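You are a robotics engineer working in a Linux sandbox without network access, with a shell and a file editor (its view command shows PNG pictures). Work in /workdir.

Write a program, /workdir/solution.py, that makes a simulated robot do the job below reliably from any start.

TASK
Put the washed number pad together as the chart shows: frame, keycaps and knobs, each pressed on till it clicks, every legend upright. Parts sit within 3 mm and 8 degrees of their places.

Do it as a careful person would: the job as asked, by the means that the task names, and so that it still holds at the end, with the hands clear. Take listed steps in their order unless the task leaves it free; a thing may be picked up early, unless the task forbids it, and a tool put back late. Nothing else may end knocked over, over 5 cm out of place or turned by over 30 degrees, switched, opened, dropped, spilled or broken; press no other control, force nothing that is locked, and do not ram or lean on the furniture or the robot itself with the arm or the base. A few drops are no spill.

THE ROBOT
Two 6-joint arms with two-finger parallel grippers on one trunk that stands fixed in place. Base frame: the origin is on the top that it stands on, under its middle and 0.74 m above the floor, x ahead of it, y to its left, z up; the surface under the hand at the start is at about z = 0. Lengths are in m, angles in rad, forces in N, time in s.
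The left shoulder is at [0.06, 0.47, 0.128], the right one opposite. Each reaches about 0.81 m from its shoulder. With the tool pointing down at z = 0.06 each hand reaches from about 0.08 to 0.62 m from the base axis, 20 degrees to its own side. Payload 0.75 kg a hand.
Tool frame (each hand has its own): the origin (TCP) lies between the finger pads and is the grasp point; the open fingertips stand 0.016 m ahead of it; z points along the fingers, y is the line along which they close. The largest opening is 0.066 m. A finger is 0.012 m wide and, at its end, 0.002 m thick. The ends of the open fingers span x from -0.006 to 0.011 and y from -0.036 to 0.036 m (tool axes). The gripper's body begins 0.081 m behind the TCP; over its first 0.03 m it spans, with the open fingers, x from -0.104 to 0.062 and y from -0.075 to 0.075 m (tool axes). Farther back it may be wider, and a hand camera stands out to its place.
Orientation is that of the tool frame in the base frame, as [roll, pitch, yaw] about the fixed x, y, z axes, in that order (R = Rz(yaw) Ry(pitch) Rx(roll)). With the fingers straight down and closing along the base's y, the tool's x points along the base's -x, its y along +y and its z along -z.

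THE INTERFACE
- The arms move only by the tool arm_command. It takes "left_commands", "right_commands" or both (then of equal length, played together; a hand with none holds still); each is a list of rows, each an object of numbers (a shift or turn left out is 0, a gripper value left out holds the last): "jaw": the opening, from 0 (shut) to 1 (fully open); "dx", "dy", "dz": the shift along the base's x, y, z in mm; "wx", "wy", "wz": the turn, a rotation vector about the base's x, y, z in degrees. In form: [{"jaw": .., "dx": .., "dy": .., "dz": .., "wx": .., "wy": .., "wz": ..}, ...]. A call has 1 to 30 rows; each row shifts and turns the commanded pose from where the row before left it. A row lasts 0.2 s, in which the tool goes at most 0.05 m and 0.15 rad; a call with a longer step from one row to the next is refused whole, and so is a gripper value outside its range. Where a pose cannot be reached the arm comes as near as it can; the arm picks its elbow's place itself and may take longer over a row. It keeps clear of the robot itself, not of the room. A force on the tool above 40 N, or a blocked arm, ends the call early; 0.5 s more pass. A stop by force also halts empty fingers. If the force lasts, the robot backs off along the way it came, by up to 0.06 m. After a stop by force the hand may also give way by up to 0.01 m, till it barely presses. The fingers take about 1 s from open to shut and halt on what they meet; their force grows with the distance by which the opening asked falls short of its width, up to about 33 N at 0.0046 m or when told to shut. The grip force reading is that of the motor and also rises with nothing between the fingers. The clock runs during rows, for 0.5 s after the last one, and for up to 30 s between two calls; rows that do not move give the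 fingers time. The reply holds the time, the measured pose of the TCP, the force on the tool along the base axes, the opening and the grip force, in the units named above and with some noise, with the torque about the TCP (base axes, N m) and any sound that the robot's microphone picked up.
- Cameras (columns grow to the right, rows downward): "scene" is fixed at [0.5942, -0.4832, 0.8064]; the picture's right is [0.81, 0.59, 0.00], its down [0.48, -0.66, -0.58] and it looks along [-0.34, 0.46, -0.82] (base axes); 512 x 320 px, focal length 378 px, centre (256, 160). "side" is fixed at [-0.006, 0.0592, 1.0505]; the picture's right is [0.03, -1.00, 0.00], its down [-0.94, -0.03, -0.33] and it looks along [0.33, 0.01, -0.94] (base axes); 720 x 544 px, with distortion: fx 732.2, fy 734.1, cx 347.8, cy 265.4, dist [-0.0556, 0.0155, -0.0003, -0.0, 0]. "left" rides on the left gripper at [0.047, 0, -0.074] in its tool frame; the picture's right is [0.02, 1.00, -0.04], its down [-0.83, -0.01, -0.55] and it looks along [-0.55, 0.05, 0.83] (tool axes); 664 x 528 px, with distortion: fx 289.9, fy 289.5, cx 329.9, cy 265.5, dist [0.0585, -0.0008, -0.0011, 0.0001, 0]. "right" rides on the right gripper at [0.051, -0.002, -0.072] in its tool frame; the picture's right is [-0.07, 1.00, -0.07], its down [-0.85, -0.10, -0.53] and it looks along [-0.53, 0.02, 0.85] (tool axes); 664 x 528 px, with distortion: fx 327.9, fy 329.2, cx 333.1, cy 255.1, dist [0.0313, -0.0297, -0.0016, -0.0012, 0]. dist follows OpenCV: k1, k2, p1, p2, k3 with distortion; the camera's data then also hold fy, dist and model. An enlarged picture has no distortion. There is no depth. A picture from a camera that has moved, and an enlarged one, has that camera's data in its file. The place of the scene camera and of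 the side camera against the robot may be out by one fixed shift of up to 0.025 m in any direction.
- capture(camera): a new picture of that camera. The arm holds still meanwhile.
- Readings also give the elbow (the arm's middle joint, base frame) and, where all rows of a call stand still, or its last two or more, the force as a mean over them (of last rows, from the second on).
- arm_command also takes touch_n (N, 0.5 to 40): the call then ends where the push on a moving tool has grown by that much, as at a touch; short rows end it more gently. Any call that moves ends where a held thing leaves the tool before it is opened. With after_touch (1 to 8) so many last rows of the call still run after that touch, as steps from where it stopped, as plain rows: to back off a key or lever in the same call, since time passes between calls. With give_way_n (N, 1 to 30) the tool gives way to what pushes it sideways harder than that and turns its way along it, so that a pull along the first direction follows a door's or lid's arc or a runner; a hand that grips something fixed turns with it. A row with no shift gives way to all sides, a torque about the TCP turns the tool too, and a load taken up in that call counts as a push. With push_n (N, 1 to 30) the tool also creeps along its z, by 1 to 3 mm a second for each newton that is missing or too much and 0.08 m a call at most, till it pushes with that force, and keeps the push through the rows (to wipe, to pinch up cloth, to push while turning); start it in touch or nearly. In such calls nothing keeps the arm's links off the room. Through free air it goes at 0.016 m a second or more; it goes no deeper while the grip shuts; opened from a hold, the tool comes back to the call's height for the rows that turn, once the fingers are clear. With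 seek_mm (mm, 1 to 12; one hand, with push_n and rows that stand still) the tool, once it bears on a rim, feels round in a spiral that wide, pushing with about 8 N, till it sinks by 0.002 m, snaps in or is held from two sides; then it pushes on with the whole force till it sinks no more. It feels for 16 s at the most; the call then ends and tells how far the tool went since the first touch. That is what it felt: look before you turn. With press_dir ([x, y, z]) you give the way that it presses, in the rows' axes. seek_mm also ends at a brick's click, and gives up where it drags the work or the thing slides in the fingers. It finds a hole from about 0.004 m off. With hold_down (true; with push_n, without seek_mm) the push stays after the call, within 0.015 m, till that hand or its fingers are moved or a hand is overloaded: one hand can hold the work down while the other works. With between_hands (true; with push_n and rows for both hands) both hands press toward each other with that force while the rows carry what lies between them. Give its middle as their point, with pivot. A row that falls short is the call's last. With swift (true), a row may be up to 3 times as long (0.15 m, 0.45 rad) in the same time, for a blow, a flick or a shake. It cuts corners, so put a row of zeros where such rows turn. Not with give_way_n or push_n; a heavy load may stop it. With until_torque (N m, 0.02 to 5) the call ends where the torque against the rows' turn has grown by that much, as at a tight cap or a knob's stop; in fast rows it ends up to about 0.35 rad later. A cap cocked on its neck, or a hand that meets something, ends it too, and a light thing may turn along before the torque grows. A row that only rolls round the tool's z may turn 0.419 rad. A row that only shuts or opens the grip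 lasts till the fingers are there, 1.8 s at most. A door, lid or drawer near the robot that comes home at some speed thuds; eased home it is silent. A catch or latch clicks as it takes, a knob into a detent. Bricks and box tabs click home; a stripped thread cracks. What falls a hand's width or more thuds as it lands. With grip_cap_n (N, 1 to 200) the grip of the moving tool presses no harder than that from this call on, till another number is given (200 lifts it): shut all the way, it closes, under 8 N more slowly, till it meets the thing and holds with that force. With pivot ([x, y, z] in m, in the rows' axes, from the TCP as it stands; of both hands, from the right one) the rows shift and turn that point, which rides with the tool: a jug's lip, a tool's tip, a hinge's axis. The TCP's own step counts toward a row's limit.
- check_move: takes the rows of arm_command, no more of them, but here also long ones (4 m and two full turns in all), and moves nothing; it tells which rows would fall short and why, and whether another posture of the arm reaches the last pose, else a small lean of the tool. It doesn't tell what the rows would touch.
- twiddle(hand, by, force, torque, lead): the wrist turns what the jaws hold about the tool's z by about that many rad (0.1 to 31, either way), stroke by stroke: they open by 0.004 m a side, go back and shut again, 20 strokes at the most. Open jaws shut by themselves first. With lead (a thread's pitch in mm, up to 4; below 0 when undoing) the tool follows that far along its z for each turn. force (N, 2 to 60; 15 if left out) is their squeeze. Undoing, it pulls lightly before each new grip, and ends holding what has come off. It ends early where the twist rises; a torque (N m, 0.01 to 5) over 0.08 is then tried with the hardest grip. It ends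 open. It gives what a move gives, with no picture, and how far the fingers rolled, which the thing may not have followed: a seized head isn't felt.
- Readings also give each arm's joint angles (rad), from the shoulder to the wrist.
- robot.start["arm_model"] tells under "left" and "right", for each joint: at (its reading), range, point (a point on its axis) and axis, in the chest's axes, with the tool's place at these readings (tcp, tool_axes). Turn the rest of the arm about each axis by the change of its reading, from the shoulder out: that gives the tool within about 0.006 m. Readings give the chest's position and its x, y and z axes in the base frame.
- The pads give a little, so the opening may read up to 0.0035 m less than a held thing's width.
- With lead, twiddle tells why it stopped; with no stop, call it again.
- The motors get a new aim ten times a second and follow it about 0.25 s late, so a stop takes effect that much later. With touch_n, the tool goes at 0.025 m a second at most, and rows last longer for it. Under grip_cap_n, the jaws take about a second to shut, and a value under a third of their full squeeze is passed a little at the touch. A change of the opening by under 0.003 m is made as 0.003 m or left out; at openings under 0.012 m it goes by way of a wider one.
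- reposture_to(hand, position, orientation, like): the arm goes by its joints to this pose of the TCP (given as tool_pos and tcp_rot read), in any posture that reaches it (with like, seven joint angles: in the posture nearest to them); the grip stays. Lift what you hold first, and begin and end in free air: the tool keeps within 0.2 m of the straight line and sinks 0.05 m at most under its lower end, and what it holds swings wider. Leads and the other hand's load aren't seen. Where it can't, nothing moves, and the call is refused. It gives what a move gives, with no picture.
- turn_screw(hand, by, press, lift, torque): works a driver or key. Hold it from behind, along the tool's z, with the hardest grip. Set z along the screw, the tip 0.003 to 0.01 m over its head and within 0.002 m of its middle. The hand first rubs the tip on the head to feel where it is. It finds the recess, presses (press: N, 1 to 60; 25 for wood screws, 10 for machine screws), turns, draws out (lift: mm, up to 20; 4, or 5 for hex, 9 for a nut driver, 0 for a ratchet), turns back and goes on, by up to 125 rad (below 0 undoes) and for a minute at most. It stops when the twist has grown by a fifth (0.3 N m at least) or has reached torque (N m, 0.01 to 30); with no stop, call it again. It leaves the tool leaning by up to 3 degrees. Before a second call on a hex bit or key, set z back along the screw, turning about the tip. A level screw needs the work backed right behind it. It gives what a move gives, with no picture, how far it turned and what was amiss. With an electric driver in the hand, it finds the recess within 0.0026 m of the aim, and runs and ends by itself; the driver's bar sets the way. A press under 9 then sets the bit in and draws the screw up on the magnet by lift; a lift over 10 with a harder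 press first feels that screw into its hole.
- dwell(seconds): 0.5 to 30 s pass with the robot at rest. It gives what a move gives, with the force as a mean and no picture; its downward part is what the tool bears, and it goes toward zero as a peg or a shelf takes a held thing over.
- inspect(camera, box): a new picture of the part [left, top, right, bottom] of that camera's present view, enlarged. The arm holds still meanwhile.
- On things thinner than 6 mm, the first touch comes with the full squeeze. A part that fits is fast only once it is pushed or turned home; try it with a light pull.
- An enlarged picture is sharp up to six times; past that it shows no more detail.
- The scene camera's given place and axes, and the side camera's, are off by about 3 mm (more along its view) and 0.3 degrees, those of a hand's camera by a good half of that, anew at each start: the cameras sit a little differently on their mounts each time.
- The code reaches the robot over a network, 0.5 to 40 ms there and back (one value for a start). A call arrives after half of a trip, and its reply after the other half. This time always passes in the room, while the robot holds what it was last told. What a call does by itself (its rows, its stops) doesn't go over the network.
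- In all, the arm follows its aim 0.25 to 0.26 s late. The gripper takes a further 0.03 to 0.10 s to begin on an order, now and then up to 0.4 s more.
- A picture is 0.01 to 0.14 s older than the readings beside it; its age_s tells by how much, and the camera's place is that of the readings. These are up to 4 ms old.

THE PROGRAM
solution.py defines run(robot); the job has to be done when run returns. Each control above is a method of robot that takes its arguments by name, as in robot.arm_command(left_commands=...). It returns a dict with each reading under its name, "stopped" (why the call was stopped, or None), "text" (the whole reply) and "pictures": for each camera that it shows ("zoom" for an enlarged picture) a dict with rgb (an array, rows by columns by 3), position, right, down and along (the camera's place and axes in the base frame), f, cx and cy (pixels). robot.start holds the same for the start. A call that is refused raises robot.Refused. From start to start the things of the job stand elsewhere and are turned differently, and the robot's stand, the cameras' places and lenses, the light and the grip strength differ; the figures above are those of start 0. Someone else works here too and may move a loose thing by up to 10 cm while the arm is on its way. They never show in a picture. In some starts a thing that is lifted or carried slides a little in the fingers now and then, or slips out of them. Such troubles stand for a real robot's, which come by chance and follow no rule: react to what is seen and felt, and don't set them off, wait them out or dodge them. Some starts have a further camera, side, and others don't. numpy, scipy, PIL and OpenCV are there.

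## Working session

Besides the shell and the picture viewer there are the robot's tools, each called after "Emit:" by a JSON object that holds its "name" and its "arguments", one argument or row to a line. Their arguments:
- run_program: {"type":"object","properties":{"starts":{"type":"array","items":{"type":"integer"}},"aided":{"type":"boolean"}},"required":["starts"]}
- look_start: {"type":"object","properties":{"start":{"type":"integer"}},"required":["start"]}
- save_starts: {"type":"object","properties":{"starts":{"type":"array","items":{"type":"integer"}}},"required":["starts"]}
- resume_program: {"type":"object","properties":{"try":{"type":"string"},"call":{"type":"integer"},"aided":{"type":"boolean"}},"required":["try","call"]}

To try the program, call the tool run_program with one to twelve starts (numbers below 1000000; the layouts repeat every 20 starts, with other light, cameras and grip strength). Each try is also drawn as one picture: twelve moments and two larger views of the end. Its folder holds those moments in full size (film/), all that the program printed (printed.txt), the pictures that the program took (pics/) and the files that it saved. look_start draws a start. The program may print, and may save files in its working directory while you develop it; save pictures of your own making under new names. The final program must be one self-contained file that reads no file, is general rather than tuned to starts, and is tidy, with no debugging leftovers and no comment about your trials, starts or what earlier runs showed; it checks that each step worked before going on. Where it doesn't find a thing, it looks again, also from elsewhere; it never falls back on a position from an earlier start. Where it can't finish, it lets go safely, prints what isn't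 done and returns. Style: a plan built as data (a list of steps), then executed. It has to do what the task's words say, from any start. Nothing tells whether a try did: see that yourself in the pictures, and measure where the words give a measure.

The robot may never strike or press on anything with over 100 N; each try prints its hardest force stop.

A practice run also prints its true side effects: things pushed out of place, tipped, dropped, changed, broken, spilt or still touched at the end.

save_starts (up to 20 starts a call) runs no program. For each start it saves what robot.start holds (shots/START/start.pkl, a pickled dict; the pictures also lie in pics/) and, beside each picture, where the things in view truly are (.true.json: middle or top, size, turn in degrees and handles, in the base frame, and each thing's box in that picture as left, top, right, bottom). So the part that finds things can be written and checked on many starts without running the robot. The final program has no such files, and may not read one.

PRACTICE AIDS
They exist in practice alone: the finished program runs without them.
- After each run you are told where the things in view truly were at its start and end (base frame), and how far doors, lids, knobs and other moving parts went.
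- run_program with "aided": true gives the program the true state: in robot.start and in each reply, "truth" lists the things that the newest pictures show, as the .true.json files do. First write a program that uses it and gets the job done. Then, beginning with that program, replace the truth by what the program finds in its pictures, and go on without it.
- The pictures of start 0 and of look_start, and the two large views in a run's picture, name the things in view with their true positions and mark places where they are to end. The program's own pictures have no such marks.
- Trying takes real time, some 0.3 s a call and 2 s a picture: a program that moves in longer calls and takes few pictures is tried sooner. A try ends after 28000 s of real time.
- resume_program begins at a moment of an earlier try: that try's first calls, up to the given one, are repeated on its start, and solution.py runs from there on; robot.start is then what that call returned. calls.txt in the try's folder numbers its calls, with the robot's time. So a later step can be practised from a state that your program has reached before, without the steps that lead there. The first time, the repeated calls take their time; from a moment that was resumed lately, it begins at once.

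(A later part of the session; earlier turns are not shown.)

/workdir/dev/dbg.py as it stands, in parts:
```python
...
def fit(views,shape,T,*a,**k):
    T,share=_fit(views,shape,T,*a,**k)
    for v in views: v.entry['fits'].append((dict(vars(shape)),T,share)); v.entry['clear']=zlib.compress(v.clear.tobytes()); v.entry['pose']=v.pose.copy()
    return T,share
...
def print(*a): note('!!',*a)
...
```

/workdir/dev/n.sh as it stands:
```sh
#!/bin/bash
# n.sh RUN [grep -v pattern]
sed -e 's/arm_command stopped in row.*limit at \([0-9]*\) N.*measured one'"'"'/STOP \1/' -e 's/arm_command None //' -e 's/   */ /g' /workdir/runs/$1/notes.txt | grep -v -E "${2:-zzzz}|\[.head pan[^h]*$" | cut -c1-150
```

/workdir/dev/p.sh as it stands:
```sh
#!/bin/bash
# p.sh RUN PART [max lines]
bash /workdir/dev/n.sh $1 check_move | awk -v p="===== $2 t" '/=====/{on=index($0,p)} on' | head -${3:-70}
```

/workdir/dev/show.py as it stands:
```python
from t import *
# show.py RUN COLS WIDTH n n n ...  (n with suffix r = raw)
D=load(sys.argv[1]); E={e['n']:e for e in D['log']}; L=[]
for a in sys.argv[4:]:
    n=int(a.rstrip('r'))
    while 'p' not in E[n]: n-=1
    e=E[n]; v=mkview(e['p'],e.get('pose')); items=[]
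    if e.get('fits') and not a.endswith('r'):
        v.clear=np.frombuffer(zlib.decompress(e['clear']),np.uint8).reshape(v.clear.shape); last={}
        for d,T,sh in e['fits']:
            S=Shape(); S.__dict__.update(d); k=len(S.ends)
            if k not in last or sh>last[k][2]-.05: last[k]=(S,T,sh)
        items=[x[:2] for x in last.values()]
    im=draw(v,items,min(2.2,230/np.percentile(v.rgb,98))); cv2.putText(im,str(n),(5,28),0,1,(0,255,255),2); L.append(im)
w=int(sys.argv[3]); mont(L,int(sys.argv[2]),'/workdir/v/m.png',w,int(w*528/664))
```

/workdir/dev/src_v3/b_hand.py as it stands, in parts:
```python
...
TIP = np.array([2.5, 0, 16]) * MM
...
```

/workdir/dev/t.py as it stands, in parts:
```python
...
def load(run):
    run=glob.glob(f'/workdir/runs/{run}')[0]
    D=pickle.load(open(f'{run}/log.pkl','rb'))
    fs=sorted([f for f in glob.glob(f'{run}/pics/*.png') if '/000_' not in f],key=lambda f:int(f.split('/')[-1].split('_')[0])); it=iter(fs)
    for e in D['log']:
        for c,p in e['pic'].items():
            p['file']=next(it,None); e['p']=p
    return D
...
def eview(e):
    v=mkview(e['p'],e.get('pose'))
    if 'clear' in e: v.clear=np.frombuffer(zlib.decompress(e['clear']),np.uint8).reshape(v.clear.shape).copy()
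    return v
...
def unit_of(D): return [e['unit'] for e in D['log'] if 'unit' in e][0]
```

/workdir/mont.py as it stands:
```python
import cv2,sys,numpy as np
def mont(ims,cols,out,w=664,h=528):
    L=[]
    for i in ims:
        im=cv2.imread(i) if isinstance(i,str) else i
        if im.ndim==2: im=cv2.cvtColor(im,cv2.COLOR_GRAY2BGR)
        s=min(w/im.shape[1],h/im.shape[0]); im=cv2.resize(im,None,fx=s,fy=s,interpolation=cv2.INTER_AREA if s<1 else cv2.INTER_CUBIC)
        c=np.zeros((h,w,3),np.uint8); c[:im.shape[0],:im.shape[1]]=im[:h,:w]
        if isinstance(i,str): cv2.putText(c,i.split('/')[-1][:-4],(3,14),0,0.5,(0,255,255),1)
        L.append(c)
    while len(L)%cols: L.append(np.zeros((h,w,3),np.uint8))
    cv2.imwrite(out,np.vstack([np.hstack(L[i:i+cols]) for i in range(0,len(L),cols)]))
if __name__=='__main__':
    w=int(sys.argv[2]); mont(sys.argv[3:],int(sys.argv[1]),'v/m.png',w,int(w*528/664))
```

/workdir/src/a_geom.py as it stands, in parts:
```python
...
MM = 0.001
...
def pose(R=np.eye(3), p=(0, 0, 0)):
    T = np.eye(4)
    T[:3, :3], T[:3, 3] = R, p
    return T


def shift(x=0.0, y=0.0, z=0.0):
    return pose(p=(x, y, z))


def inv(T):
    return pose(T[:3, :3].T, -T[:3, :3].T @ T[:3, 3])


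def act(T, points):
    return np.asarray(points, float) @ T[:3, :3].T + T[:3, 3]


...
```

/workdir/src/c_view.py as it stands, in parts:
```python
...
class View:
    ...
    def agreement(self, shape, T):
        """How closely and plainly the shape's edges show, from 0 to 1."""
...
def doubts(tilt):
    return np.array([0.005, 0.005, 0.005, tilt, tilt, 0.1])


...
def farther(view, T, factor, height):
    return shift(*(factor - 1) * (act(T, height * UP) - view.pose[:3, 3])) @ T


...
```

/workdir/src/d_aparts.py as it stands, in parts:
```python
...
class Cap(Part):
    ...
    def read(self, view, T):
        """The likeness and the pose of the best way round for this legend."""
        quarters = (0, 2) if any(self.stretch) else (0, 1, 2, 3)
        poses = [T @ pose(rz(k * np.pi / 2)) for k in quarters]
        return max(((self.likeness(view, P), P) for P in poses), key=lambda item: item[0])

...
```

```bash
cd /workdir/dev && python3 s6.py 020_start27; bash n.sh 020_start27 check_move | grep -A1 -E "held|====" | head -40; python3 - <<'E'
import re,glob,numpy as np
vec=lambda l:np.array(re.findall(r'\[([-0-9. ]+)\]',l)[1].split(),float)
for f in sorted(glob.glob('/workdir/runs/01[68]_*/notes.txt')):
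    for t in open(f).read().split('=====')[1:]:
        name=t.split(' t ')[0].strip()
        if 'knob' not in name and name!='frame': continue
        L=t.split('\n'); on=False
        for l in L:
            if '  gap' in l: on='gap 0.00' in l
            if on and 'see True' in l and (abs(vec(l)[:3]).max()>2.5 or abs(vec(l)[3:]).max()>2): print(f[14:25],name,l)
E
```

```text
020_start27
Num    r0 h1.8 (0.0 -0.1 4.5) P 
/      l0R h2.3 P 
x      r0 h2.4 P 
7      r0 h1.9 P 
[1] ===== Num t 0.53
[1] choose right at [458.3 -183.6 -7.6] pt [0.0 0.0 2.9] lean 0 cost 1.19 1.66 None
--
[9] held [0.2 -0.7 1.8] roll 0.15
[14] see True [0.0 0.1 -4.5 -0.2 -0.3 -0.2] share 0.52
[14] held [0.2 -0.8 6.3] roll -0.14
[19] bear 2 [0.6 -0.5 1.3] F [2.0 -0.2 10.3]
--
[24] ===== / t 4.02
[24] choose left at [187.0 200.3 -7.6] pt [0.0 0.0 2.9] lean 0 cost 0.00 inf [180.0 40.0]
--
[37] held [-0.5 -0.1 2.3] roll -0.31
[42] see True [0.5 0.2 -0.7 0.0 -0.2 0.2] share 1.00
[42] held [-1.0 -0.2 2.9] roll -0.36
[47] bear 2 [0.4 -0.9 0.0] F [-1.9 -1.5 11.5]
--
[52] ===== x t 7.31
[52] choose right at [294.8 -372.3 -7.6] pt [0.0 0.0 2.9] lean 0 cost 0.00 0.20 None
--
[63] held [-0.2 1.8 2.4] roll 0.47
[68] see True [0.0 -0.1 0.2 0.2 -0.1 0.3] share 0.95
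[68] held [-0.2 1.8 2.2] roll 0.56
[73] bear 2 [-0.4 -0.7 0.6] F [3.1 1.7 13.7]
--
[78] ===== 7 t 9.68
[78] choose right at [191.0 -194.5 -7.6] pt [0.0 0.0 2.9] lean 0 cost 0.00 0.13 None
--
[86] held [-0.0 -0.2 1.9] roll 0.20
[91] see True [0.1 0.0 -0.0 -0.0 -0.2 0.1] share 1.00
[91] held [-0.1 -0.2 1.9] roll 0.18
[96] bear 2 [-0.5 0.4 -0.4] F [0.4 -0.0 4.0]
016_start1/ left knob [1312]    see True [0.4 -1.1 2.6 0.0 0.0 0.0] share 0.72
016_start12 frame [168]    see True [-0.0 2.7 -0.8 0.1 -0.0 -0.0] share 0.85
016_start6/ left knob [906]    see True [-0.3 -0.1 -2.8 0.0 0.0 0.0] share 0.75
016_start6/ right knob [954]    see True [3.0 -1.6 3.9 0.0 0.0 0.0] share 0.83
018_start25 left knob [1015]    see True [1.7 -3.5 6.0 0.0 0.0 0.0] share 0.86
018_start27 frame [144]    see True [-0.2 0.2 -5.8 0.0 0.0 -0.3] share 0.83
```

```bash
cd /workdir/dev && for r in "018_start23 -" "018_start21 -" "018_start21 Enter" "018_start32 /" "018_start20 Del"; do bash p.sh $r 80 | grep held | tr '\n' ' ' | sed 's/roll [-0-9.]*//g'; echo; done; cat shows.py
```

```text
[901] held [0.6 0.0 6.4]  [905] held [0.5 0.0 7.7]  [928] held [-0.2 0.2 5.8]  [932] held [0.2 0.2 7.7]  [937] held [0.1 0.2 8.0]  [940] held [-2.1 0.1 11.3]  [958] held [-0.1 0.2 8.2]  [961] held [0.0 0.2 7.9]  [971] held [-1.9 0.1 11.2]  
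[694] held [1.1 -0.1 7.8]  [699] held [0.7 -0.1 8.5]  [702] held [0.7 -0.1 8.4]  [715] held [-1.3 -0.3 11.8]  
[769] held [-0.2 -0.3 8.6]  [774] held [-0.2 -0.4 8.6]  [777] held [-0.2 -0.4 8.6]  [791] held [0.3 -3.0 6.8]  
[248] held [0.0 -0.0 5.8]  [255] held [-0.9 -0.1 8.0]  [278] held [0.0 0.8 6.4]  [282] held [0.0 -0.2 7.8]  [287] held [0.0 -0.3 8.1]  [290] held [0.0 -0.2 8.0]  [298] held [0.3 -2.1 11.6]  
[721] held [0.3 -0.2 7.0]  [726] held [0.6 -0.1 7.7]  [747] held [0.2 -0.5 5.7]  [752] held [0.2 0.7 8.3]  [757] held [0.2 0.7 8.2]  [760] held [0.2 0.7 8.2]  [778] held [0.2 -0.0 10.7]  
import subprocess,cv2,numpy as np,sys
rows=[]
for a in sys.argv[3:]:
    r,ns=a.split(':'); subprocess.run(f'python3 show.py {r} {sys.argv[1]} {sys.argv[2]} {ns.replace(","," ")}',shell=True); rows.append(cv2.imread('/workdir/v/m.png'))
cv2.imwrite('/workdir/v/m.png',np.vstack(rows))
```

```bash
cd /workdir/dev && python3 shows.py 3 440 018_start23:937r,940r,961r 018_start21:715r,791r,777r && cp ../v/m.png ../v/m1.png && python3 shows.py 1 440 018_start32:298r 018_start20:778r && python3 -c "
import cv2,numpy as np
cv2.imwrite('../v/m.png',np.hstack([cv2.imread('../v/m1.png'),cv2.imread('../v/m.png')]))"; cat > h10.py <<'E'
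from t import *
for run,n,key,tip in (('018_start23',940,'-',(.1,.2,8)),('018_start23',937,'-',(.1,.2,8)),('018_start21',715,'-',(.7,-.1,8.4)),('018_start21',791,'Enter',(-.2,-.4,8.6)),('018_start32',298,'/',(0,-.2,8)),('018_start20',778,'Del',(.2,.7,8.2))):
    D=load(run); e=[e for e in D['log'] if e['n']==n][0]; C=Cap(key,unit_of(D)); v=eview(e)
    T=e['fits'][-1][1]; T=pose(T[:3,:3],act(e['tool'],TIP))@shift(*-np.array(tip)*MM)
    out=[]
    for f in np.linspace(.94,1.06,7):
        P=fit([v],C.shape,farther(v,T,f,C.height),doubts(.003),(4,3))[0]; out.append('%.1f:%.2f'%(act(inv(P)@e['tool'],TIP)[2]/MM,v.agreement(C.shape,P)))
    print(run,n,key,*out)
E
python3 h10.py
```

```text
018_start23 940 - 4.6:0.38 6.6:0.40 7.5:0.57 7.6:0.52 8.8:0.37 10.7:0.44 11.8:0.56
018_start23 937 - 3.5:0.23 4.4:0.37 8.0:0.59 8.0:0.60 8.0:0.60 11.2:0.52 11.5:0.49
018_start21 715 - 4.5:0.24 6.7:0.49 7.3:0.46 7.6:0.47 9.5:0.41 11.4:0.54 11.8:0.54
018_start21 791 Enter 4.6:0.28 5.6:0.32 8.0:0.36 8.6:0.36 9.5:0.32 10.1:0.30 11.3:0.27
018_start32 298 / 2.4:0.33 4.3:0.41 8.0:0.45 8.1:0.49 11.3:0.55 11.6:0.56 11.7:0.55
018_start20 778 Del 3.2:0.14 5.1:0.20 7.7:0.25 7.9:0.25 10.4:0.30 11.4:0.23 13.6:0.23
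```

View /workdir/v/m.png

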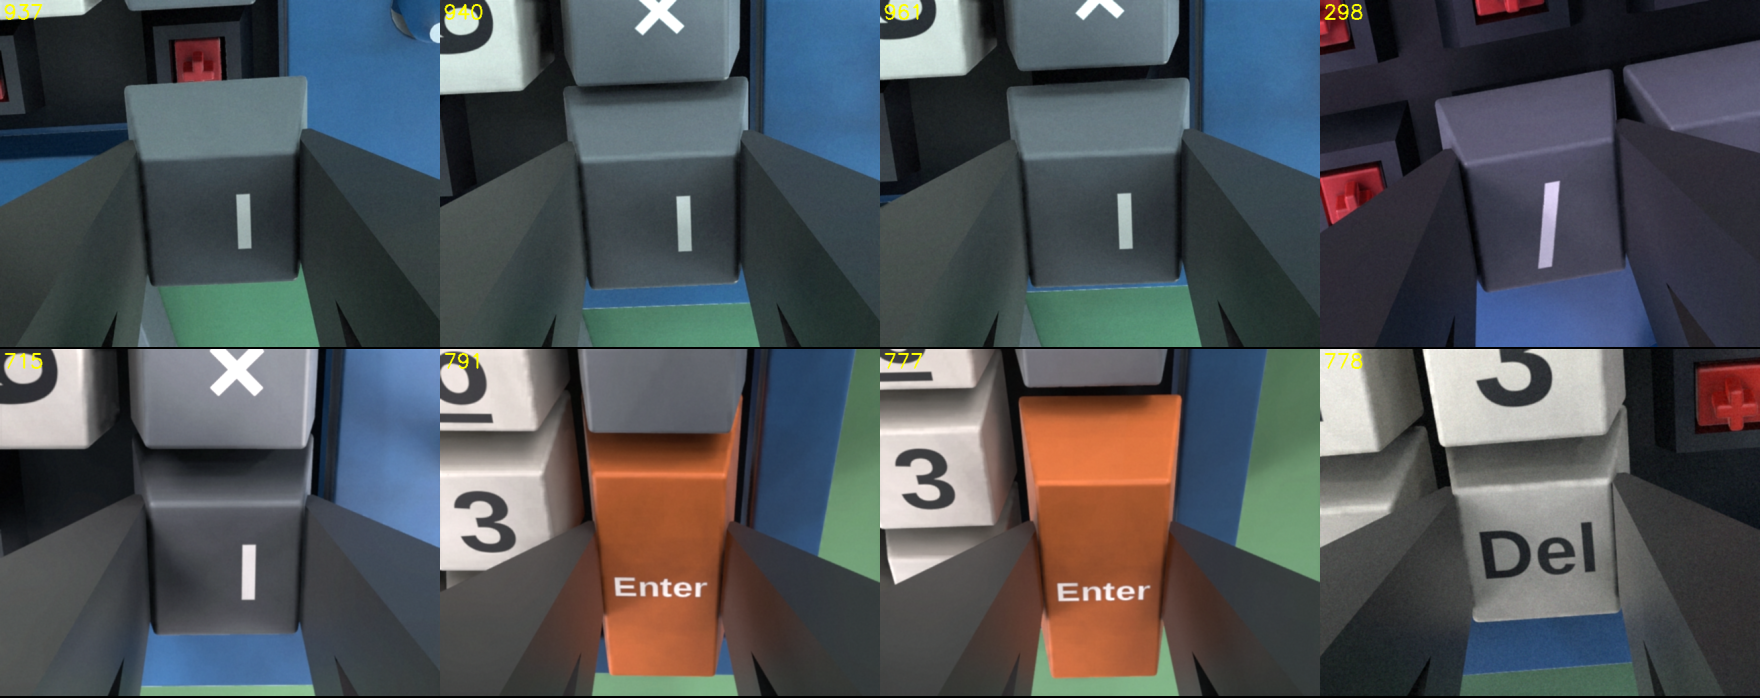

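```bash
cd /workdir && ls src dev | head -120 && wc -l src/*.py && cat mk.sh
```

```text
dev:
a.txt
a1.py
a2.py
a3.py
a4.py
an.py
b.txt
b1.py
b10.py
b11.py
b12.py
b2.py
b3.py
b4.py
b5.py
b6.py
b7.py
b8.py
b9.py
base0.py
c1.py
c2.py
c3.py
c4.py
c5.py
c6.py
c7.py
c8.py
caps.pkl
caps2.pkl
d1.py
d2.py
d3.py
d4.py
d5.py
d6.py
dbg.py
e1.py
e2.py
e3.py
e4.py
ed.py
flats.pkl
h1.py
h10.py
h2.py
h3.py
h4.py
h5.py
h6.py
h7.py
h8.py
h9.py
k1.py
legends.txt
n.sh
p.sh
resume.py
s1.py
s2.py
s3.py
s4.py
s5.py
s6.py
show.py
shows.py
snap.py
src_v1
src_v2
src_v3
state_018_start27_179.py
state_018_start32_539.py
t.py
x1.py
x10.py
x2.py
x3.py
x4.py
x5.py
x6.py
x7.py
x8.py
x9.py
x_common.py

src:
a_geom.py
b_hand.py
c_view.py
d_aparts.py
d_arm.py
e_room.py
f_survey.py
g_bench.py
h_job.py
i_run.py
   87 src/a_geom.py
   41 src/b_hand.py
  234 src/c_view.py
  232 src/d_aparts.py
  267 src/d_arm.py
   81 src/e_room.py
  116 src/f_survey.py
  222 src/g_bench.py
  362 src/h_job.py
   20 src/i_run.py
 1662 total
#!/bin/bash
# mk.sh extra files...
cd /workdir; cat src/[a-y]*_*.py "$@" dev/dbg.py > solution.py; python3 -m py_compile solution.py
```

```bash
cd /workdir && cat src/a_geom.py src/b_hand.py src/c_view.py
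```

```text
import base64
from functools import cached_property

import cv2
import numpy as np
from scipy.optimize import least_squares
from scipy.spatial.transform import Rotation

MM = 0.001
DEG = np.pi / 180
UP = np.array([0.0, 0.0, 1.0])


# ---------------------------------------------------------------- poses

def rot(vector):
    return cv2.Rodrigues(np.asarray(vector, float))[0]


def rotvec(R):
    return Rotation.from_matrix(R).as_rotvec()


def rz(angle):
    return rot([0, 0, angle])


def pose(R=np.eye(3), p=(0, 0, 0)):
    T = np.eye(4)
    T[:3, :3], T[:3, 3] = R, p
    return T


def shift(x=0.0, y=0.0, z=0.0):
    return pose(p=(x, y, z))


def inv(T):
    return pose(T[:3, :3].T, -T[:3, :3].T @ T[:3, 3])


def act(T, points):
    return np.asarray(points, float) @ T[:3, :3].T + T[:3, 3]


def norm(v):
    return np.linalg.norm(v, axis=-1)


def unit(v):
    return v / np.maximum(norm(v), 1e-12)[..., None]


def wrap(angle, period=2 * np.pi):
    return (angle + period / 2) % period - period / 2


def yaw_of(T):
    return np.arctan2(T[1, 0] - T[0, 1], T[0, 0] + T[1, 1])


def tilt_of(T):
    return np.arccos(np.clip(abs(T[2, 2]), 0, 1))


def turned(T, angle):
    return pose(rz(angle) @ T[:3, :3], T[:3, 3])


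def level(T):
    return pose(rz(yaw_of(T)), T[:3, 3])


def ring(radius, z=0.0, centre=(0, 0), n=16):
    a = np.arange(n) * 2 * np.pi / n
    return np.c_[centre[0] + radius * np.cos(a), centre[1] + radius * np.sin(a), np.full(n, z)]


def oblong(x0, x1, y0, y1, z):
    return np.array([[x0, y0, z], [x1, y0, z], [x1, y1, z], [x0, y1, z]], float)


def from_box(points, corners):
    """How far points lie outside the box round these corners, seen from above; below zero inside it."""
    return np.maximum(corners.min(0) - points, points - corners.max(0))[..., :2].max(-1)


# ---------------------------------------------------------------- the hand

WIDE = 66 * MM
TIP = np.array([2.5, 0, 16]) * MM
SQUEEZE = 2.3 * MM
HAND = np.vstack([np.linspace(a, b, 4) * [1, side, 1] * MM for side in (1, -1) for a, b in (
    ((-6, 18, 16), (-25, 60, -66)), ((11, 18, 16), (28, 60, -66)), ((-28, 77, -69), (30, 77, -69)),
    ((-28, 77, -81), (-104, 32, -81)), ((30, 77, -69), (66, 22, -62)), ((-104, 0, -81), (-104, 32, -125)),
    ((-28, 77, -110), (-45, 45, -200)), ((62, 45, -110), (45, 45, -200)))])


def fingertips(gap):
    """The edges of the fingertips that the hand's camera sees against the room, in the tool frame."""
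    near, far, outer = np.array([[9.3, -0.15, 16], [-1.1, -0.15, 16], [9.3, 1.45, 16]]) * MM + [0, gap / 2, 0]
    back = np.array([[-2.7, 0.85, -12], [2.7, 4.5, -12]]) * MM
    shape = Shape()
    for side in ([1, 1, 1], [1, -1, 1]):
        shape.add(np.array([near, far, near, outer]) * side,
                  np.array([far, far + back[0], outer, outer + back[1]]) * side, -UP, -UP)
    return shape


def finger_hulls(gap):
    points = np.array([[10, -0.7, 16], [-1.8, -0.7, 16], [10, 2, 16], [22, 21, -34], [27, 60, -45],
                       [-23, 3, -69], [0, 60, -69]]) * MM + [0, gap / 2, 0]
    return points, points * [1, -1, 1]


def hold(point, yaw, lean=0.0):
    """The tool pose with the fingertips at a point, pointing down, leaning about the line along which they close."""
    return pose(rz(yaw) @ rot([0, np.pi + lean, 0]), point) @ shift(*-TIP)


def above(T):
    return shift(z=14 * MM) @ T


def hover(T):
    return shift(z=18 * MM) @ T @ shift(z=-12 * MM)


# ---------------------------------------------------------------- fitting edge models to pictures

class Shape:
    """Edges, each with the normals of the two faces that meet in it, and blocks that may hide them."""

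    def __init__(self):
        self.ends, self.faces, self.smooth = np.zeros((0, 2, 3)), np.zeros((0, 2, 3)), np.zeros(0, bool)
        self.blocks = np.zeros((0, 2, 4, 3))

    def add(self, a, b, face=UP, other=UP, smooth=False):
        a, b, face, other = np.broadcast_arrays(a, b, face, other)
        self.ends = np.r_[self.ends, np.stack([a, b], 1)]
        self.faces = np.r_[self.faces, np.stack([face, other], 1)]
        self.smooth = np.r_[self.smooth, np.full(len(a), smooth)]
        return self

    def loop(self, points):
        return self.add(points, np.roll(points, -1, 0))

    def wall(self, low, high, smooth=False):
        """The wall between two loops: anticlockwise round a solid, clockwise round a hole."""
        out = unit(np.cross(np.roll(low, -1, 0) - low, high - low))
        self.add(high, np.roll(high, -1, 0), out, UP).add(low, np.roll(low, -1, 0), out, -UP)
        return self.add(low, high, out, np.roll(out, 1, 0), smooth)

    def block(self, low, high):
        self.blocks = np.r_[self.blocks, [[low, high]]]
        return self

    def join(self, other, offset):
        self.blocks = np.r_[self.blocks, other.blocks + offset]
        return self.add(*np.swapaxes(other.ends + offset, 0, 1), *np.swapaxes(other.faces, 0, 1), other.smooth)

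    def hides(self, points, eye):
        low, high = self.blocks[:, 0], self.blocks[:, 1]
        sides = unit(np.cross(np.roll(low, -1, 1) - low, high - low))
        normals = np.concatenate([sides, np.broadcast_to([-UP, UP], (len(low), 2, 3))], 1)
        levels = (normals * np.concatenate([low, low[:, :1], high[:, :1]], 1)).sum(2) - 0.15 * MM
        rates = normals @ (eye - points).T + 1e-12
        crossings = (levels[..., None] - normals @ points.T) / rates
        return (np.where(rates < 0, crossings, 0).max(1, initial=0) < np.where(rates > 0, crossings, 1).min(1)).any(0)

    def seen_from(self, eye):
        front = (self.faces * unit(eye - self.ends.mean(1))[:, None]).sum(2) > 0
        return self.ends[np.where(self.smooth, front[:, 0] != front[:, 1], front.any(1))]


class View:
    """An undistorted picture. `pose` is its camera's; `clear` marks the pixels that the hand doesn't hide."""

    def __init__(self, picture, camera):
        self.raw, self.pose = np.asarray(picture["rgb"]), camera
        self.f, self.c = picture["f"], np.array([picture["cx"], picture["cy"]])
        self.clear = np.ones(self.raw.shape[:2], np.uint8)

    @property
    def rgb(self):
        return cv2.GaussianBlur(self.raw.astype(np.float32), (0, 0), 0.7)

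    @cached_property
    def tone(self):
        return np.sqrt(self.rgb + 4)

    def project(self, points):
        X = act(inv(self.pose), points)
        return X[..., :2] / np.maximum(X[..., 2:], 1e-3) * self.f + self.c

    def rays(self, pixels):
        xy = (np.asarray(pixels, float) - self.c) / self.f
        return np.concatenate([xy, np.ones_like(xy[..., :1])], -1) @ self.pose[:3, :3].T

    def on_plane(self, pixels, z):
        rays = self.rays(pixels)
        return self.pose[:3, 3] + rays * (z - self.pose[2, 3]) / np.minimum(rays[..., 2:], -1e-3)

    def hide(self, points):
        hull = cv2.convexHull(np.clip(self.project(points), -2e4, 2e4).astype(np.int32))
        cv2.fillConvexPoly(self.clear, hull, 0)

    def shows(self, points):
        return sample(self.clear, self.project(points).reshape(1, -1, 2), cv2.BORDER_CONSTANT)[0] > 0

    def flat(self, T, half, size):
        """The square of that half width in the xy plane of T, as seen from straight above."""
        u = ((np.arange(size) + 0.5) / size * 2 - 1) * half
        x, y = np.meshgrid(u, -u)
        return sample(self.tone, self.project(act(T, np.dstack([x, y, 0 * x])))) ** 2 - 4

    def pieces(self, shape, T, length):
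        """The edges of a shape that show here, cut into pieces about that many pixels long."""
        eye = act(inv(T), self.pose[:3, 3])
        ends = shape.seen_from(eye)
        px = self.project(act(T, ends))
        count = np.clip(np.round(norm(px[:, 1] - px[:, 0]) / length), 1, 80).astype(int)
        edge = np.repeat(np.arange(len(ends)), count)
        index = np.concatenate([np.arange(n) for n in count])
        u = (index[:, None] + [0.1, 0.9]) / count[edge, None]
        cut = ends[edge, :1] + u[..., None] * (ends[edge, 1:] - ends[edge, :1])
        return cut[self.shows(act(T, cut)).reshape(-1, 2).all(1) & ~shape.hides(cut.mean(1), eye)]

    def edges_near(self, px, reach):
        """Looks across each piece for an edge: its place, its normal and its strength."""
        along = px[:, 1] - px[:, 0]
        normal = unit(along)[:, ::-1] * [1, -1]
        steps = np.arange(-reach - 2, reach + 3)
        across = steps[None, :, None] * normal[:, None]
        profile = np.mean([sample(self.tone, (px[:, 0] + u * along)[:, None] + across)
                           for u in np.linspace(0, 1, 9)], 0)
        slope = norm(profile[:, 2:] - profile[:, :-2])
        left, mid, right = slope[:, :-2], slope[:, 1:-1], slope[:, 2:]
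        merit = np.sqrt(mid) * (mid >= left) * (mid >= right) / (1 + (steps[2:-2] / reach) ** 2)
        best = np.arange(len(px)), merit.argmax(1)
        bend = np.minimum(left[best] - 2 * mid[best] + right[best], -1e-6)
        offset = best[1] - reach + np.clip(0.5 * (left[best] - right[best]) / bend, -1, 1)
        return px.mean(1) + offset[:, None] * normal, normal, mid[best] * (merit[best] > 0)

    def agreement(self, shape, T):
        """How closely and plainly the shape's edges show, from 0 to 1."""
        px = self.project(act(T, self.pieces(shape, T, 18)))
        if not len(px):
            return 0.0
        at, _, strength = self.edges_near(px, 3)
        return np.average(np.exp(-norm(px.mean(1) - at) ** 2 / 2) * strength ** 2 / (strength ** 2 + 0.1),
                          weights=norm(px[:, 1] - px[:, 0]))


def sample(image, pixels, border=cv2.BORDER_REPLICATE):
    pixels = np.clip(pixels, -3e4, 3e4).astype(np.float32)
    return cv2.remap(image, pixels[..., 0], pixels[..., 1], cv2.INTER_LINEAR, borderMode=border)


def nudged(T, x):
    return T @ pose(rot(x[3:]), x[:3])


def doubts(tilt):
    return np.array([0.005, 0.005, 0.005, tilt, tilt, 0.1])


def fit(views, shape, T, spread, reaches=(8, 4, 2, 2), prior=None):
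    """Moves a shape onto the edges in the views.

    `spread` says how far the pose may be off `prior` (x, y, z and three turns, in its own axes).
    Returns the pose and the share of the shape's edges that was found.
    """
    prior = T if prior is None else prior
    share = 0.0
    for reach in reaches:
        marks = []
        for view in views:
            cut = view.pieces(shape, T, 18)
            if len(cut):
                edges = view.edges_near(view.project(act(T, cut)), reach)
                marks.append((view, cut.mean(1), *edges, norm(cut[:, 1] - cut[:, 0])))
        if not marks:
            return T, 0.0
        strength, length = (np.concatenate([mark[k] for mark in marks]) for k in (4, 5))
        pixel = norm(T[:3, 3] - views[0].pose[:3, 3]) / views[0].f
        trust = np.minimum(strength / 0.4, 1) ** 2 * np.minimum(length / (10 * pixel), 1)

        def misses(T):
            off = inv(prior) @ T
            edges = [((view.project(act(T, P)) - at) * normal).sum(1) for view, P, at, normal, *_ in marks]
            return np.concatenate(edges + [np.r_[off[:3, 3], rotvec(off[:3, :3])] / spread])

        for scale in (0.6, 0.35, 0.25, 0.25):
            miss = misses(T)
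            J = np.array([misses(nudged(T, d)) - miss for d in np.eye(6) * 1e-6]).T / 1e-6
            weight = np.r_[trust / (1 + (miss[:-6] / (scale * reach)) ** 2), np.ones(6)]
            T = nudged(T, -np.linalg.solve(J.T * weight @ J, J.T * weight @ miss))
        found = (abs(misses(T)[:-6]) < 0.6 * reach) & (strength > 0.12)
        share = length[found].sum() / max(length.sum(), 1.2 * norm(np.ptp(shape.ends, axis=(0, 1))) / 2)
    return T, share


def hunt(view, shape, poses, radius, grain=0.45 * MM):
    """Slides the outline of each pose over the picture. Returns (score, shift in pixels, pose), best first."""
    depth = act(inv(view.pose), act(poses[0], shape.ends.mean((0, 1))))[2]
    k = min(1.0, depth / view.f / grain)
    small = cv2.GaussianBlur(cv2.resize(view.tone, None, fx=k, fy=k, interpolation=cv2.INTER_AREA), (0, 0), 0.8)
    r = int(radius * view.f * k / depth) + 1
    gx, gy = (np.pad(cv2.Sobel(small, -1, *d, ksize=1), ((r + 2,) * 2, (r + 2,) * 2, (0, 0))) for d in ((1, 0), (0, 1)))
    found = []
    for T in poses:
        px = (view.project(act(T, view.pieces(shape, T, 22 / k))) + 0.5) * k - 0.5
        score, total = np.zeros((2 * r + 1, 2 * r + 1), np.float32), 1e-6
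        for a, b in px:
            length = float(norm(b - a))
            spots = np.round(np.linspace(a, b, int(length / 4) + 2)).astype(int) + 2
            sx, sy = (sum(g[y:y + 2 * r + 1, x:x + 2 * r + 1] for x, y in spots) for g in (gx, gy))
            tx, ty = (float(t) / len(spots) for t in unit(b - a))
            power = cv2.transform((sx * ty - sy * tx) ** 2, np.ones((1, 3))) ** 0.5
            score += length * power / (power + 0.35)
            total += length
        _, best, _, at = cv2.minMaxLoc(score)
        found.append((best / total, (np.array(at) - r) / k, T))
    return sorted(found, key=lambda item: -item[0])


def slid(view, T, pixels, height=0.0):
    """The pose moved level so that its point at that height shifts by so many pixels."""
    point = act(T, [0, 0, height])
    return shift(*(view.on_plane(view.project(point) + pixels, point[2]) - point)) @ T


def farther(view, T, factor, height):
    return shift(*(factor - 1) * (act(T, height * UP) - view.pose[:3, 3])) @ T


def at_height(view, T, z, height):
    """The pose moved to that z along the line of sight to its point at that height."""
    top = act(T, height * UP)
    return shift(*(view.on_plane(view.project(top), top[2] + z - T[2, 3]) - top)) @ T


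def locate(view, shape, T, yaws, radius, depth_doubt=0.0, tilt_doubt=0.01):
    """Finds a shape within `radius` of T, turned by one of `yaws`. Returns its pose and the share of edges found."""
    middle, size = shape.ends.mean((0, 1))[2], norm(shape.ends).max()
    depths = 1 + 0.04 * np.arange(-round(depth_doubt / 0.04), round(depth_doubt / 0.04) + 1)
    grain = np.clip(radius / 30, 0.45 * MM, max(size / 70, 0.6 * MM))
    rough = hunt(view, shape, [farther(view, turned(T, a), d, middle) for a in yaws for d in depths], radius, grain)
    results = []
    for _, pixels, T in rough[:3]:
        T = slid(view, T, pixels, middle)
        near = [farther(view, turned(T, a * DEG), d, middle) for a in (-2, 0, 2) for d in (0.96, 0.98, 1, 1.02, 1.04)]
        _, pixels, T = hunt(view, shape, near, 3 * grain, 0.6 * grain)[0]
        reach = int(np.clip((0.4 * MM + size / 80) * view.f / norm(T[:3, 3] - view.pose[:3, 3]), 2, 9))
        reaches = [max(2, reach // n) for n in (1, 2, 3)]
        results.append(fit([view], shape, slid(view, T, pixels, middle), doubts(tilt_doubt), reaches))
        if results[-1][1] > 0.8:
            break
    return max(results, key=lambda result: result[1])
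```

```bash
cd /workdir && cut -c1-200 src/d_aparts.py
```

```text
# ---------------------------------------------------------------- the parts

# The parts' measures are those of a pad with this key pitch; `unit` is what one of them is in metres.
PITCH = 19.05
# Column and row of each key, in an order in which no cap has to go between two others.
KEYS = {"Num": (0, 0), "/": (1, 0), "x": (2, 0),
        "7": (0, 1), "8": (1, 1), "9": (2, 1),
        "4": (0, 2), "5": (1, 2), "6": (2, 2),
        "1": (0, 3), "2": (1, 3), "3": (2, 3),
        "0": (0.5, 4), "Del": (2, 4),
        "-": (3, 0), "+": (3, 1.5), "Enter": (3, 3.5)}
LIGHT_INK = ("Num", "/", "x", "-", "+", "Enter")
SHAFTS = {"left knob": (-21.8, 65.6), "right knob": (21.8, 65.6)}
PINS = [(x, y) for x in (-43.85, 43.85) for y in (-52.55, 75.5)]
PLATE_HEIGHT = 21.3

# The outlines of the upright legends: loops of x, y bytes, 19.8 to the unit, in base 85.
LEGENDS = {
    "Num": ";T_-h<Lv6^^X38W1?Law4;%s;0r~y%_3-fX?fUH- 9~~d)E9oo=E)X*mI1@b!J?Kj4Obb*MSrS|fUFl!vYUpYYWE)l<N)<#LJsvb2Efy#"
           "p mo1eYmgu18qUod;!06EE&@IO<#45x6rz`",
    "/": "9AyS&0%GB|<Fop*{<a=q",
    "x": "A3YpA03qQ$)HBsB@DkJW-sa=x{sJB5Deo%u4-hIYDlz",
    "-": "!#2Yp#vV2vI3YMTHaN#P",
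    "7": "I$_0N#Yo3S8%6#X?e^i(;Isj>1k(=m8xcE2",
    "8": "^aKk85dawX7~B=q3(fM)>(b`h<n8A8?Ee ^h^j$6GIj_6)OxM0UY%m>L}?y>_z {bSx;)K|(%$34m?)EeUu(+SD`!|}u8#njTm=ePm27Pu|"
         "LIn_JuGXg0K8xSfQG$=PaGE6I09$o",
    "9": "%AL%NH;y)+%%1 `AG{!6FnF#7atQA3=RMa_6zP1=osWA=soa7 0%GZ3)m6wv!!O7V(*ND~>+}2b4EY!X8UYpJ5ZDLN|IYBx<lo5J%*@!n;<"
         ")p)4z?x5Gut`*IV3MfB~%+*",
    "+": "`9SwQ_8-+9)C|`N^a%F^_vQ!V3+M|54hSp>E*L5u3?B+U",
    "4": "3_lI>3-H_U+Vu 2x7kSz1hIm3fB$P4z((@Ew(MxFxNxaMC?NFFYqk$EMW",
    "5": "&SJ*}<plN)2M!em8}Sy~3DEM;=-A=o!{Nf+$I;cm=C}a09lJ5gJKa6`I1DKt87BZK=^*Jv?Mg99GfXmICu0",
    "6": "%bv}RH;y=+HlWR* `wImN4+j_j8uc3G7TFHb1kL%+@zm$&>i_Tt {$t}>(@MuD#sA9Q*2w9(2DKcyEyXz4JMuULGY%>kA0H7S0V47p=M&`>"
         "=rQg-_C)|m3`ZI{GCVauE>I*|5@7",
    "1": "6=L>b%tg&E@I&=O_R;dq%+1Qm%d|YSKej&18_gHb",
    "2": "+gr;^#XZF{<1y(z@I?ek5<nF$3mfA0%G|=s!nQcJIMD0T^4}c;F&Z{4Ha#&+B3ln(^<w",
    "3": "_+#Z?)mF(y#W><K?L_xT2}ck?6*Lnj2_5bk?E>%s1^*HH8SNO|5Yzn6>($}s#O1=^$j;cl?6wBA8n`FEF~>O5JLop~Dg_k|B^56oH7YhZGf"
         "5{`5n%",
    "Enter": "E)OshHx)Y(Jqj)f Z5(GDVHjK+QyNt5U+-WHV-jr? GaV@zA`>6~C+|7yL-0rUK>0NDF8D0}NC8R)Ll^ @*CzH-51y!&l%C}+wR;8;}"
             "hr;?F{Yj@a_5T`40 3nvC0{~G@l1P})B3+xr^8u1bO5fB&?8W<5B5G4 l_{0(#O=lM!}q24q57c&qz1nR!3n<*q!6JMq8+6l!5_pT!z"
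             "c",
    "0": "{7MH%5J43)7#tY<6W|Qf0?+i&>)GV{<Q?cY@J0 `C{K&&q~E8#Q(|O*2U<!0JIvrEY3FUI2bcKCsGq%",
    "Del": "5Dym_BN{6eE(t6K5(W 7$pcF{}cQL{_q3k4BZ;pDcLsQJ?k*-C*>RD66_HAKKwomHybY^CM5 t}Mwa(k0m%+W*z`%j>`Btm>;O nmd@=#"
           "M;u`-Q(!*?gQ=?<|^7W%sB Q$SHYQQTnKW87msU_b",
}


class Part:
    """A part to be pressed on. Its origin is in its underside; `pose` is where it was last seen.

    Heights over the pad's plate: it rests loosely at `rests` and is fast at `home`; `approach` lists pairs of heights,
    at which it is looked at and lined up on its way down. In the fingers it takes a force of `push`, and they may be
    `grip_leeway` higher or lower on it than planned.
    """

    turns, lean_rise, grip_leeway, clicks_in_hand = [0.0], 4 * MM, 3.5 * MM, False

    def __init__(self, name, unit, centre, height, rests, home, approach, push, travel=0.0, leeway=1.5):
        self.name, self.unit, self.push = name, unit, push
        self.pose, self.seated, self.fast, self.failures = None, False, False, 0
        self.centre, self.approach = np.array(centre) * unit, np.array(approach) * unit
        self.height, self.rests, self.home, self.travel, self.leeway = np.array([height, rests, home, travel, leeway]) * unit

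    def place(self):
        """Its origin on the pad, once it is seated."""
        return np.r_[self.centre, self.home if self.fast else self.rests]

    def seat(self, pad, z):
        return pad @ shift(*self.centre, z)

    def corners(self):
        return np.vstack(self.solids)

    def radius(self):
        return norm(self.corners()[:, :2]).max()

    def distance(self, T, points):
        """How far these points are from its footprint at T."""
        return from_box(act(inv(T), points), self.corners())

    def presses(self):
        """Yields where the fingertips can press on it, the tool's yaw, its opening, and a cost."""
        for yaw in np.arange(0, 360, 30) * DEG:
            yield self.height * UP, yaw, 0.0, 0.0

    def measure(self, view, T, radius, turn, tilt_doubt):
        """Its pose in a view, within that distance and so many degrees of T, or None."""
        yaws = np.linspace(-turn, turn, 1 + 2 * int(turn / 4)) * DEG
        T, share = locate(view, self.shape, T, yaws, radius, 0.04, tilt_doubt)
        return T if share > 0.5 else None


class Cap(Part):
    grip_leeway, clicks_in_hand = 1 * MM, True

    def __init__(self, key, unit):
        column, row = KEYS[key]
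        super().__init__(key, unit, ((column - 1.5) * PITCH, (2 - row) * PITCH), 12, 7.7, 6.7, [(13.5, 9)], 29, 4)
        x, y = self.stretch = [PITCH * (place % 1) for place in KEYS[key]]
        low, top = (oblong(-a - x, a + x, -a - y, a + y, z) * unit for a, z in ((9.04, 0), (7.08, 12)))
        self.solids = [np.vstack([low, top])]
        self.outline, self.legend = Shape().wall(low, top).block(low, top), Shape()
        loops = [np.frombuffer(base64.b85decode(text), np.int8).reshape(-1, 2) for text in LEGENDS[key].split()]
        for loop in loops:
            self.legend.loop(np.c_[loop / 19.8, np.full(len(loop), 12.45)] * unit)
        self.shape = Shape().wall(low, top).join(self.legend, 0)
        ink = cv2.fillPoly(np.zeros((264, 264), np.float32), [loop * [1, -1] + 132 for loop in loops], 1)
        ink = cv2.GaussianBlur(cv2.resize(ink, (44, 44), interpolation=cv2.INTER_AREA), (0, 0), 0.9)
        self.ink = self.pattern(ink) * (1 if key in LIGHT_INK else -1)

    @staticmethod
    def pattern(image):
        image = image - cv2.GaussianBlur(image, (0, 0), 8)
        return (image - image.mean()) / (image.std() + 1e-6)

    def likeness(self, view, T):
        """How well the top of a cap at T shows this legend, from -1 to 1."""
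        face = view.flat(T @ shift(z=12.45 * self.unit), 132 / 19.8 * self.unit, 44)[..., 1]
        return np.mean(self.pattern(face) * self.ink)

    def read(self, view, T):
        """The likeness and the pose of the best way round for this legend."""
        quarters = (0, 2) if any(self.stretch) else (0, 1, 2, 3)
        poses = [T @ pose(rz(k * np.pi / 2)) for k in quarters]
        return max(((self.likeness(view, P), P) for P in poses), key=lambda item: item[0])

    def measure(self, view, T, radius, turn, tilt_doubt):
        """The legend tells the line of sight; the edges then tell how far along it the cap is."""
        yaws, poses = np.linspace(-turn, turn, 1 + 2 * int(turn / 5)) * DEG, []
        for shape in (self.outline, self.shape, self.legend):
            _, rough = self.read(view, locate(view, shape, T, yaws, radius, 0.04, tilt_doubt)[0])
            rough = at_height(view, fit([view], self.legend, rough, doubts(0.001), (6, 3))[0], T[2, 3], self.height)
            poses += [fit([view], self.shape, farther(view, rough, factor, self.height), doubts(tilt_doubt), (4, 3))[0]
                      for factor in np.linspace(0.94, 1.06, 7)]
        seen = max(poses, key=lambda P: view.agreement(self.shape, P))
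        return seen if view.agreement(self.shape, seen) > 0.4 and self.likeness(view, seen) > 0.7 else None

    def grips(self):
        """Yields the fingertips' place, the tool's yaw, the width there, and a cost.

        A finger that reached lower would wedge between two caps.
        """
        for k in range(4):
            yield 8.2 * self.unit * UP, k * np.pi / 2, (15.4 + 2 * self.stretch[1 - k % 2]) * self.unit, 0.0


class Knob(Part):
    turns = np.arange(0, 360, 30) * DEG

    def __init__(self, name, unit):
        super().__init__(name, unit, SHAFTS[name], 15, 10.9, 8.2, [(21, 18.5)], 4, leeway=3)
        low, top = ring(8.9, 0, n=32) * unit, ring(8.9, 14.1, n=32) * unit
        self.solids = [np.vstack([low, top])]
        self.outline = self.shape = Shape().wall(low, top, True).block(low[::8], top[::8]).block(low[4::8], top[4::8])
        self.rim = Shape().loop(top)

    def likeness(self, view, T):
        """How well a plain light disc shows at T, from -1 to 1."""
        face = np.log(view.flat(T @ shift(z=14.1 * self.unit), 12 * self.unit, 48)[..., 0] + 6)
        inside = norm(np.dstack(np.indices(face.shape)) - 23.5) < 17.8
        return np.corrcoef(face.ravel(), inside.ravel())[0, 1]

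    def measure(self, view, T, radius, turn, tilt_doubt):
        """Its wall mirrors the room; where that doesn't show, it is found by its top and taken to be as high as T."""
        seen, share = locate(view, self.shape, T, [0], radius, 0.04, 0.001)
        if share < 0.62:
            seen = at_height(view, locate(view, self.rim, T, [0], radius, 0, 0.001)[0], T[2, 3], self.height)
            if share + 2 * self.likeness(view, seen) < 1.45:
                return None
        return pose(T[:3, :3], seen[:3, 3])

    def grips(self):
        for yaw in self.turns:
            yield 6 * self.unit * UP, yaw, 17.8 * self.unit, 0.0


class Frame(Part):
    lean_rise = 7 * MM

    def __init__(self, unit):
        super().__init__("frame", unit, (0, 0), 7.6, 2.1, 0.45, [(21, 19), (8.5, 5.5)], 2, leeway=3.5)
        outer = [oblong(-48.55, 48.55, -57.4, 81.4, z) * unit for z in (0, 7.6)]
        window = [oblong(-39.6, 39.6, -49.05, 49.05, z) * unit for z in (0, 7.6)]
        self.outer, self.window = outer[1], window[1]
        self.outline = self.shape = Shape().wall(*outer).wall(*(loop[::-1] for loop in window))
        for k in range(4):
            self.shape.block(*(np.array([a[k - 1], a[k], b[k], b[k - 1]]) for a, b in zip(outer, window)))
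        self.solids = self.shape.blocks.reshape(4, 8, 3)
        for centre in SHAFTS.values():
            self.shape.loop(ring(4.12, 7.6, centre) * unit)
        for centre in PINS:
            self.shape.loop(ring(2.02, 7.6, centre, 8) * unit)

    def corners(self):
        return np.vstack([np.linspace(self.outer[k - 1], self.outer[k], 6) for k in range(4)]) - self.height * UP

    def distance(self, T, points):
        return np.maximum(super().distance(T, points), -from_box(act(inv(T), points), self.window))

    def presses(self):
        """Pressed at one side it only tips, so the open fingers bridge a corner of its window."""
        for side in (-1, 1):
            for angle in np.array([30, 45, 60]) * DEG:
                x, y = np.array([42.5, 52.5]) * self.unit - (WIDE / 2 + MM) * np.array([np.sin(angle), np.cos(angle)])
                for flip in (0, np.pi):
                    yield np.array([side * x, y, self.height]), side * angle + flip, WIDE, abs(angle - 45 * DEG)

    def grips(self):
        for side in (-1, 1):
            for facing in (-1, 1):
                for y in (-28, -3, 25):
                    yield (np.array([side * 44.08, y, 1.6]) * self.unit, -facing * np.pi / 2, 8.95 * self.unit,
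                           abs(y - 11 - 14 * facing) / 40)
            yield np.array([0, -53.2, 1.6]) * self.unit, (1 + side) * np.pi / 2, 8.35 * self.unit, 1.5
            yield np.array([0, 65.2, 1.6]) * self.unit, (1 + side) * np.pi / 2, 32.35 * self.unit, 1.5


def pad_shape(unit, seated=()):
    """The pad's edges with these parts on it. Its origin is the middle of the keys, on the plate."""
    shape, names = Shape(), [part.name for part in seated]
    for part in seated:
        shape.join(part.outline, part.place())
    if "frame" not in names:
        shape.loop(oblong(-38.9, 38.9, -48.4, 48.4, 0) * unit).loop(oblong(-48.6, 48.6, -57.2, 80.8, -1.1) * unit)
    for key, (column, row) in KEYS.items():
        if key not in names:
            shape.loop((oblong(-3.25, 3.25, -2.8, 2.8, 6) + [(column - 1.5) * PITCH, (2 - row) * PITCH, 0]) * unit)
    for name, centre in SHAFTS.items():
        if "frame" in names and name not in names:
            shape.loop(ring(1.3, 16.6, centre, 6) * unit)
    return shape
```

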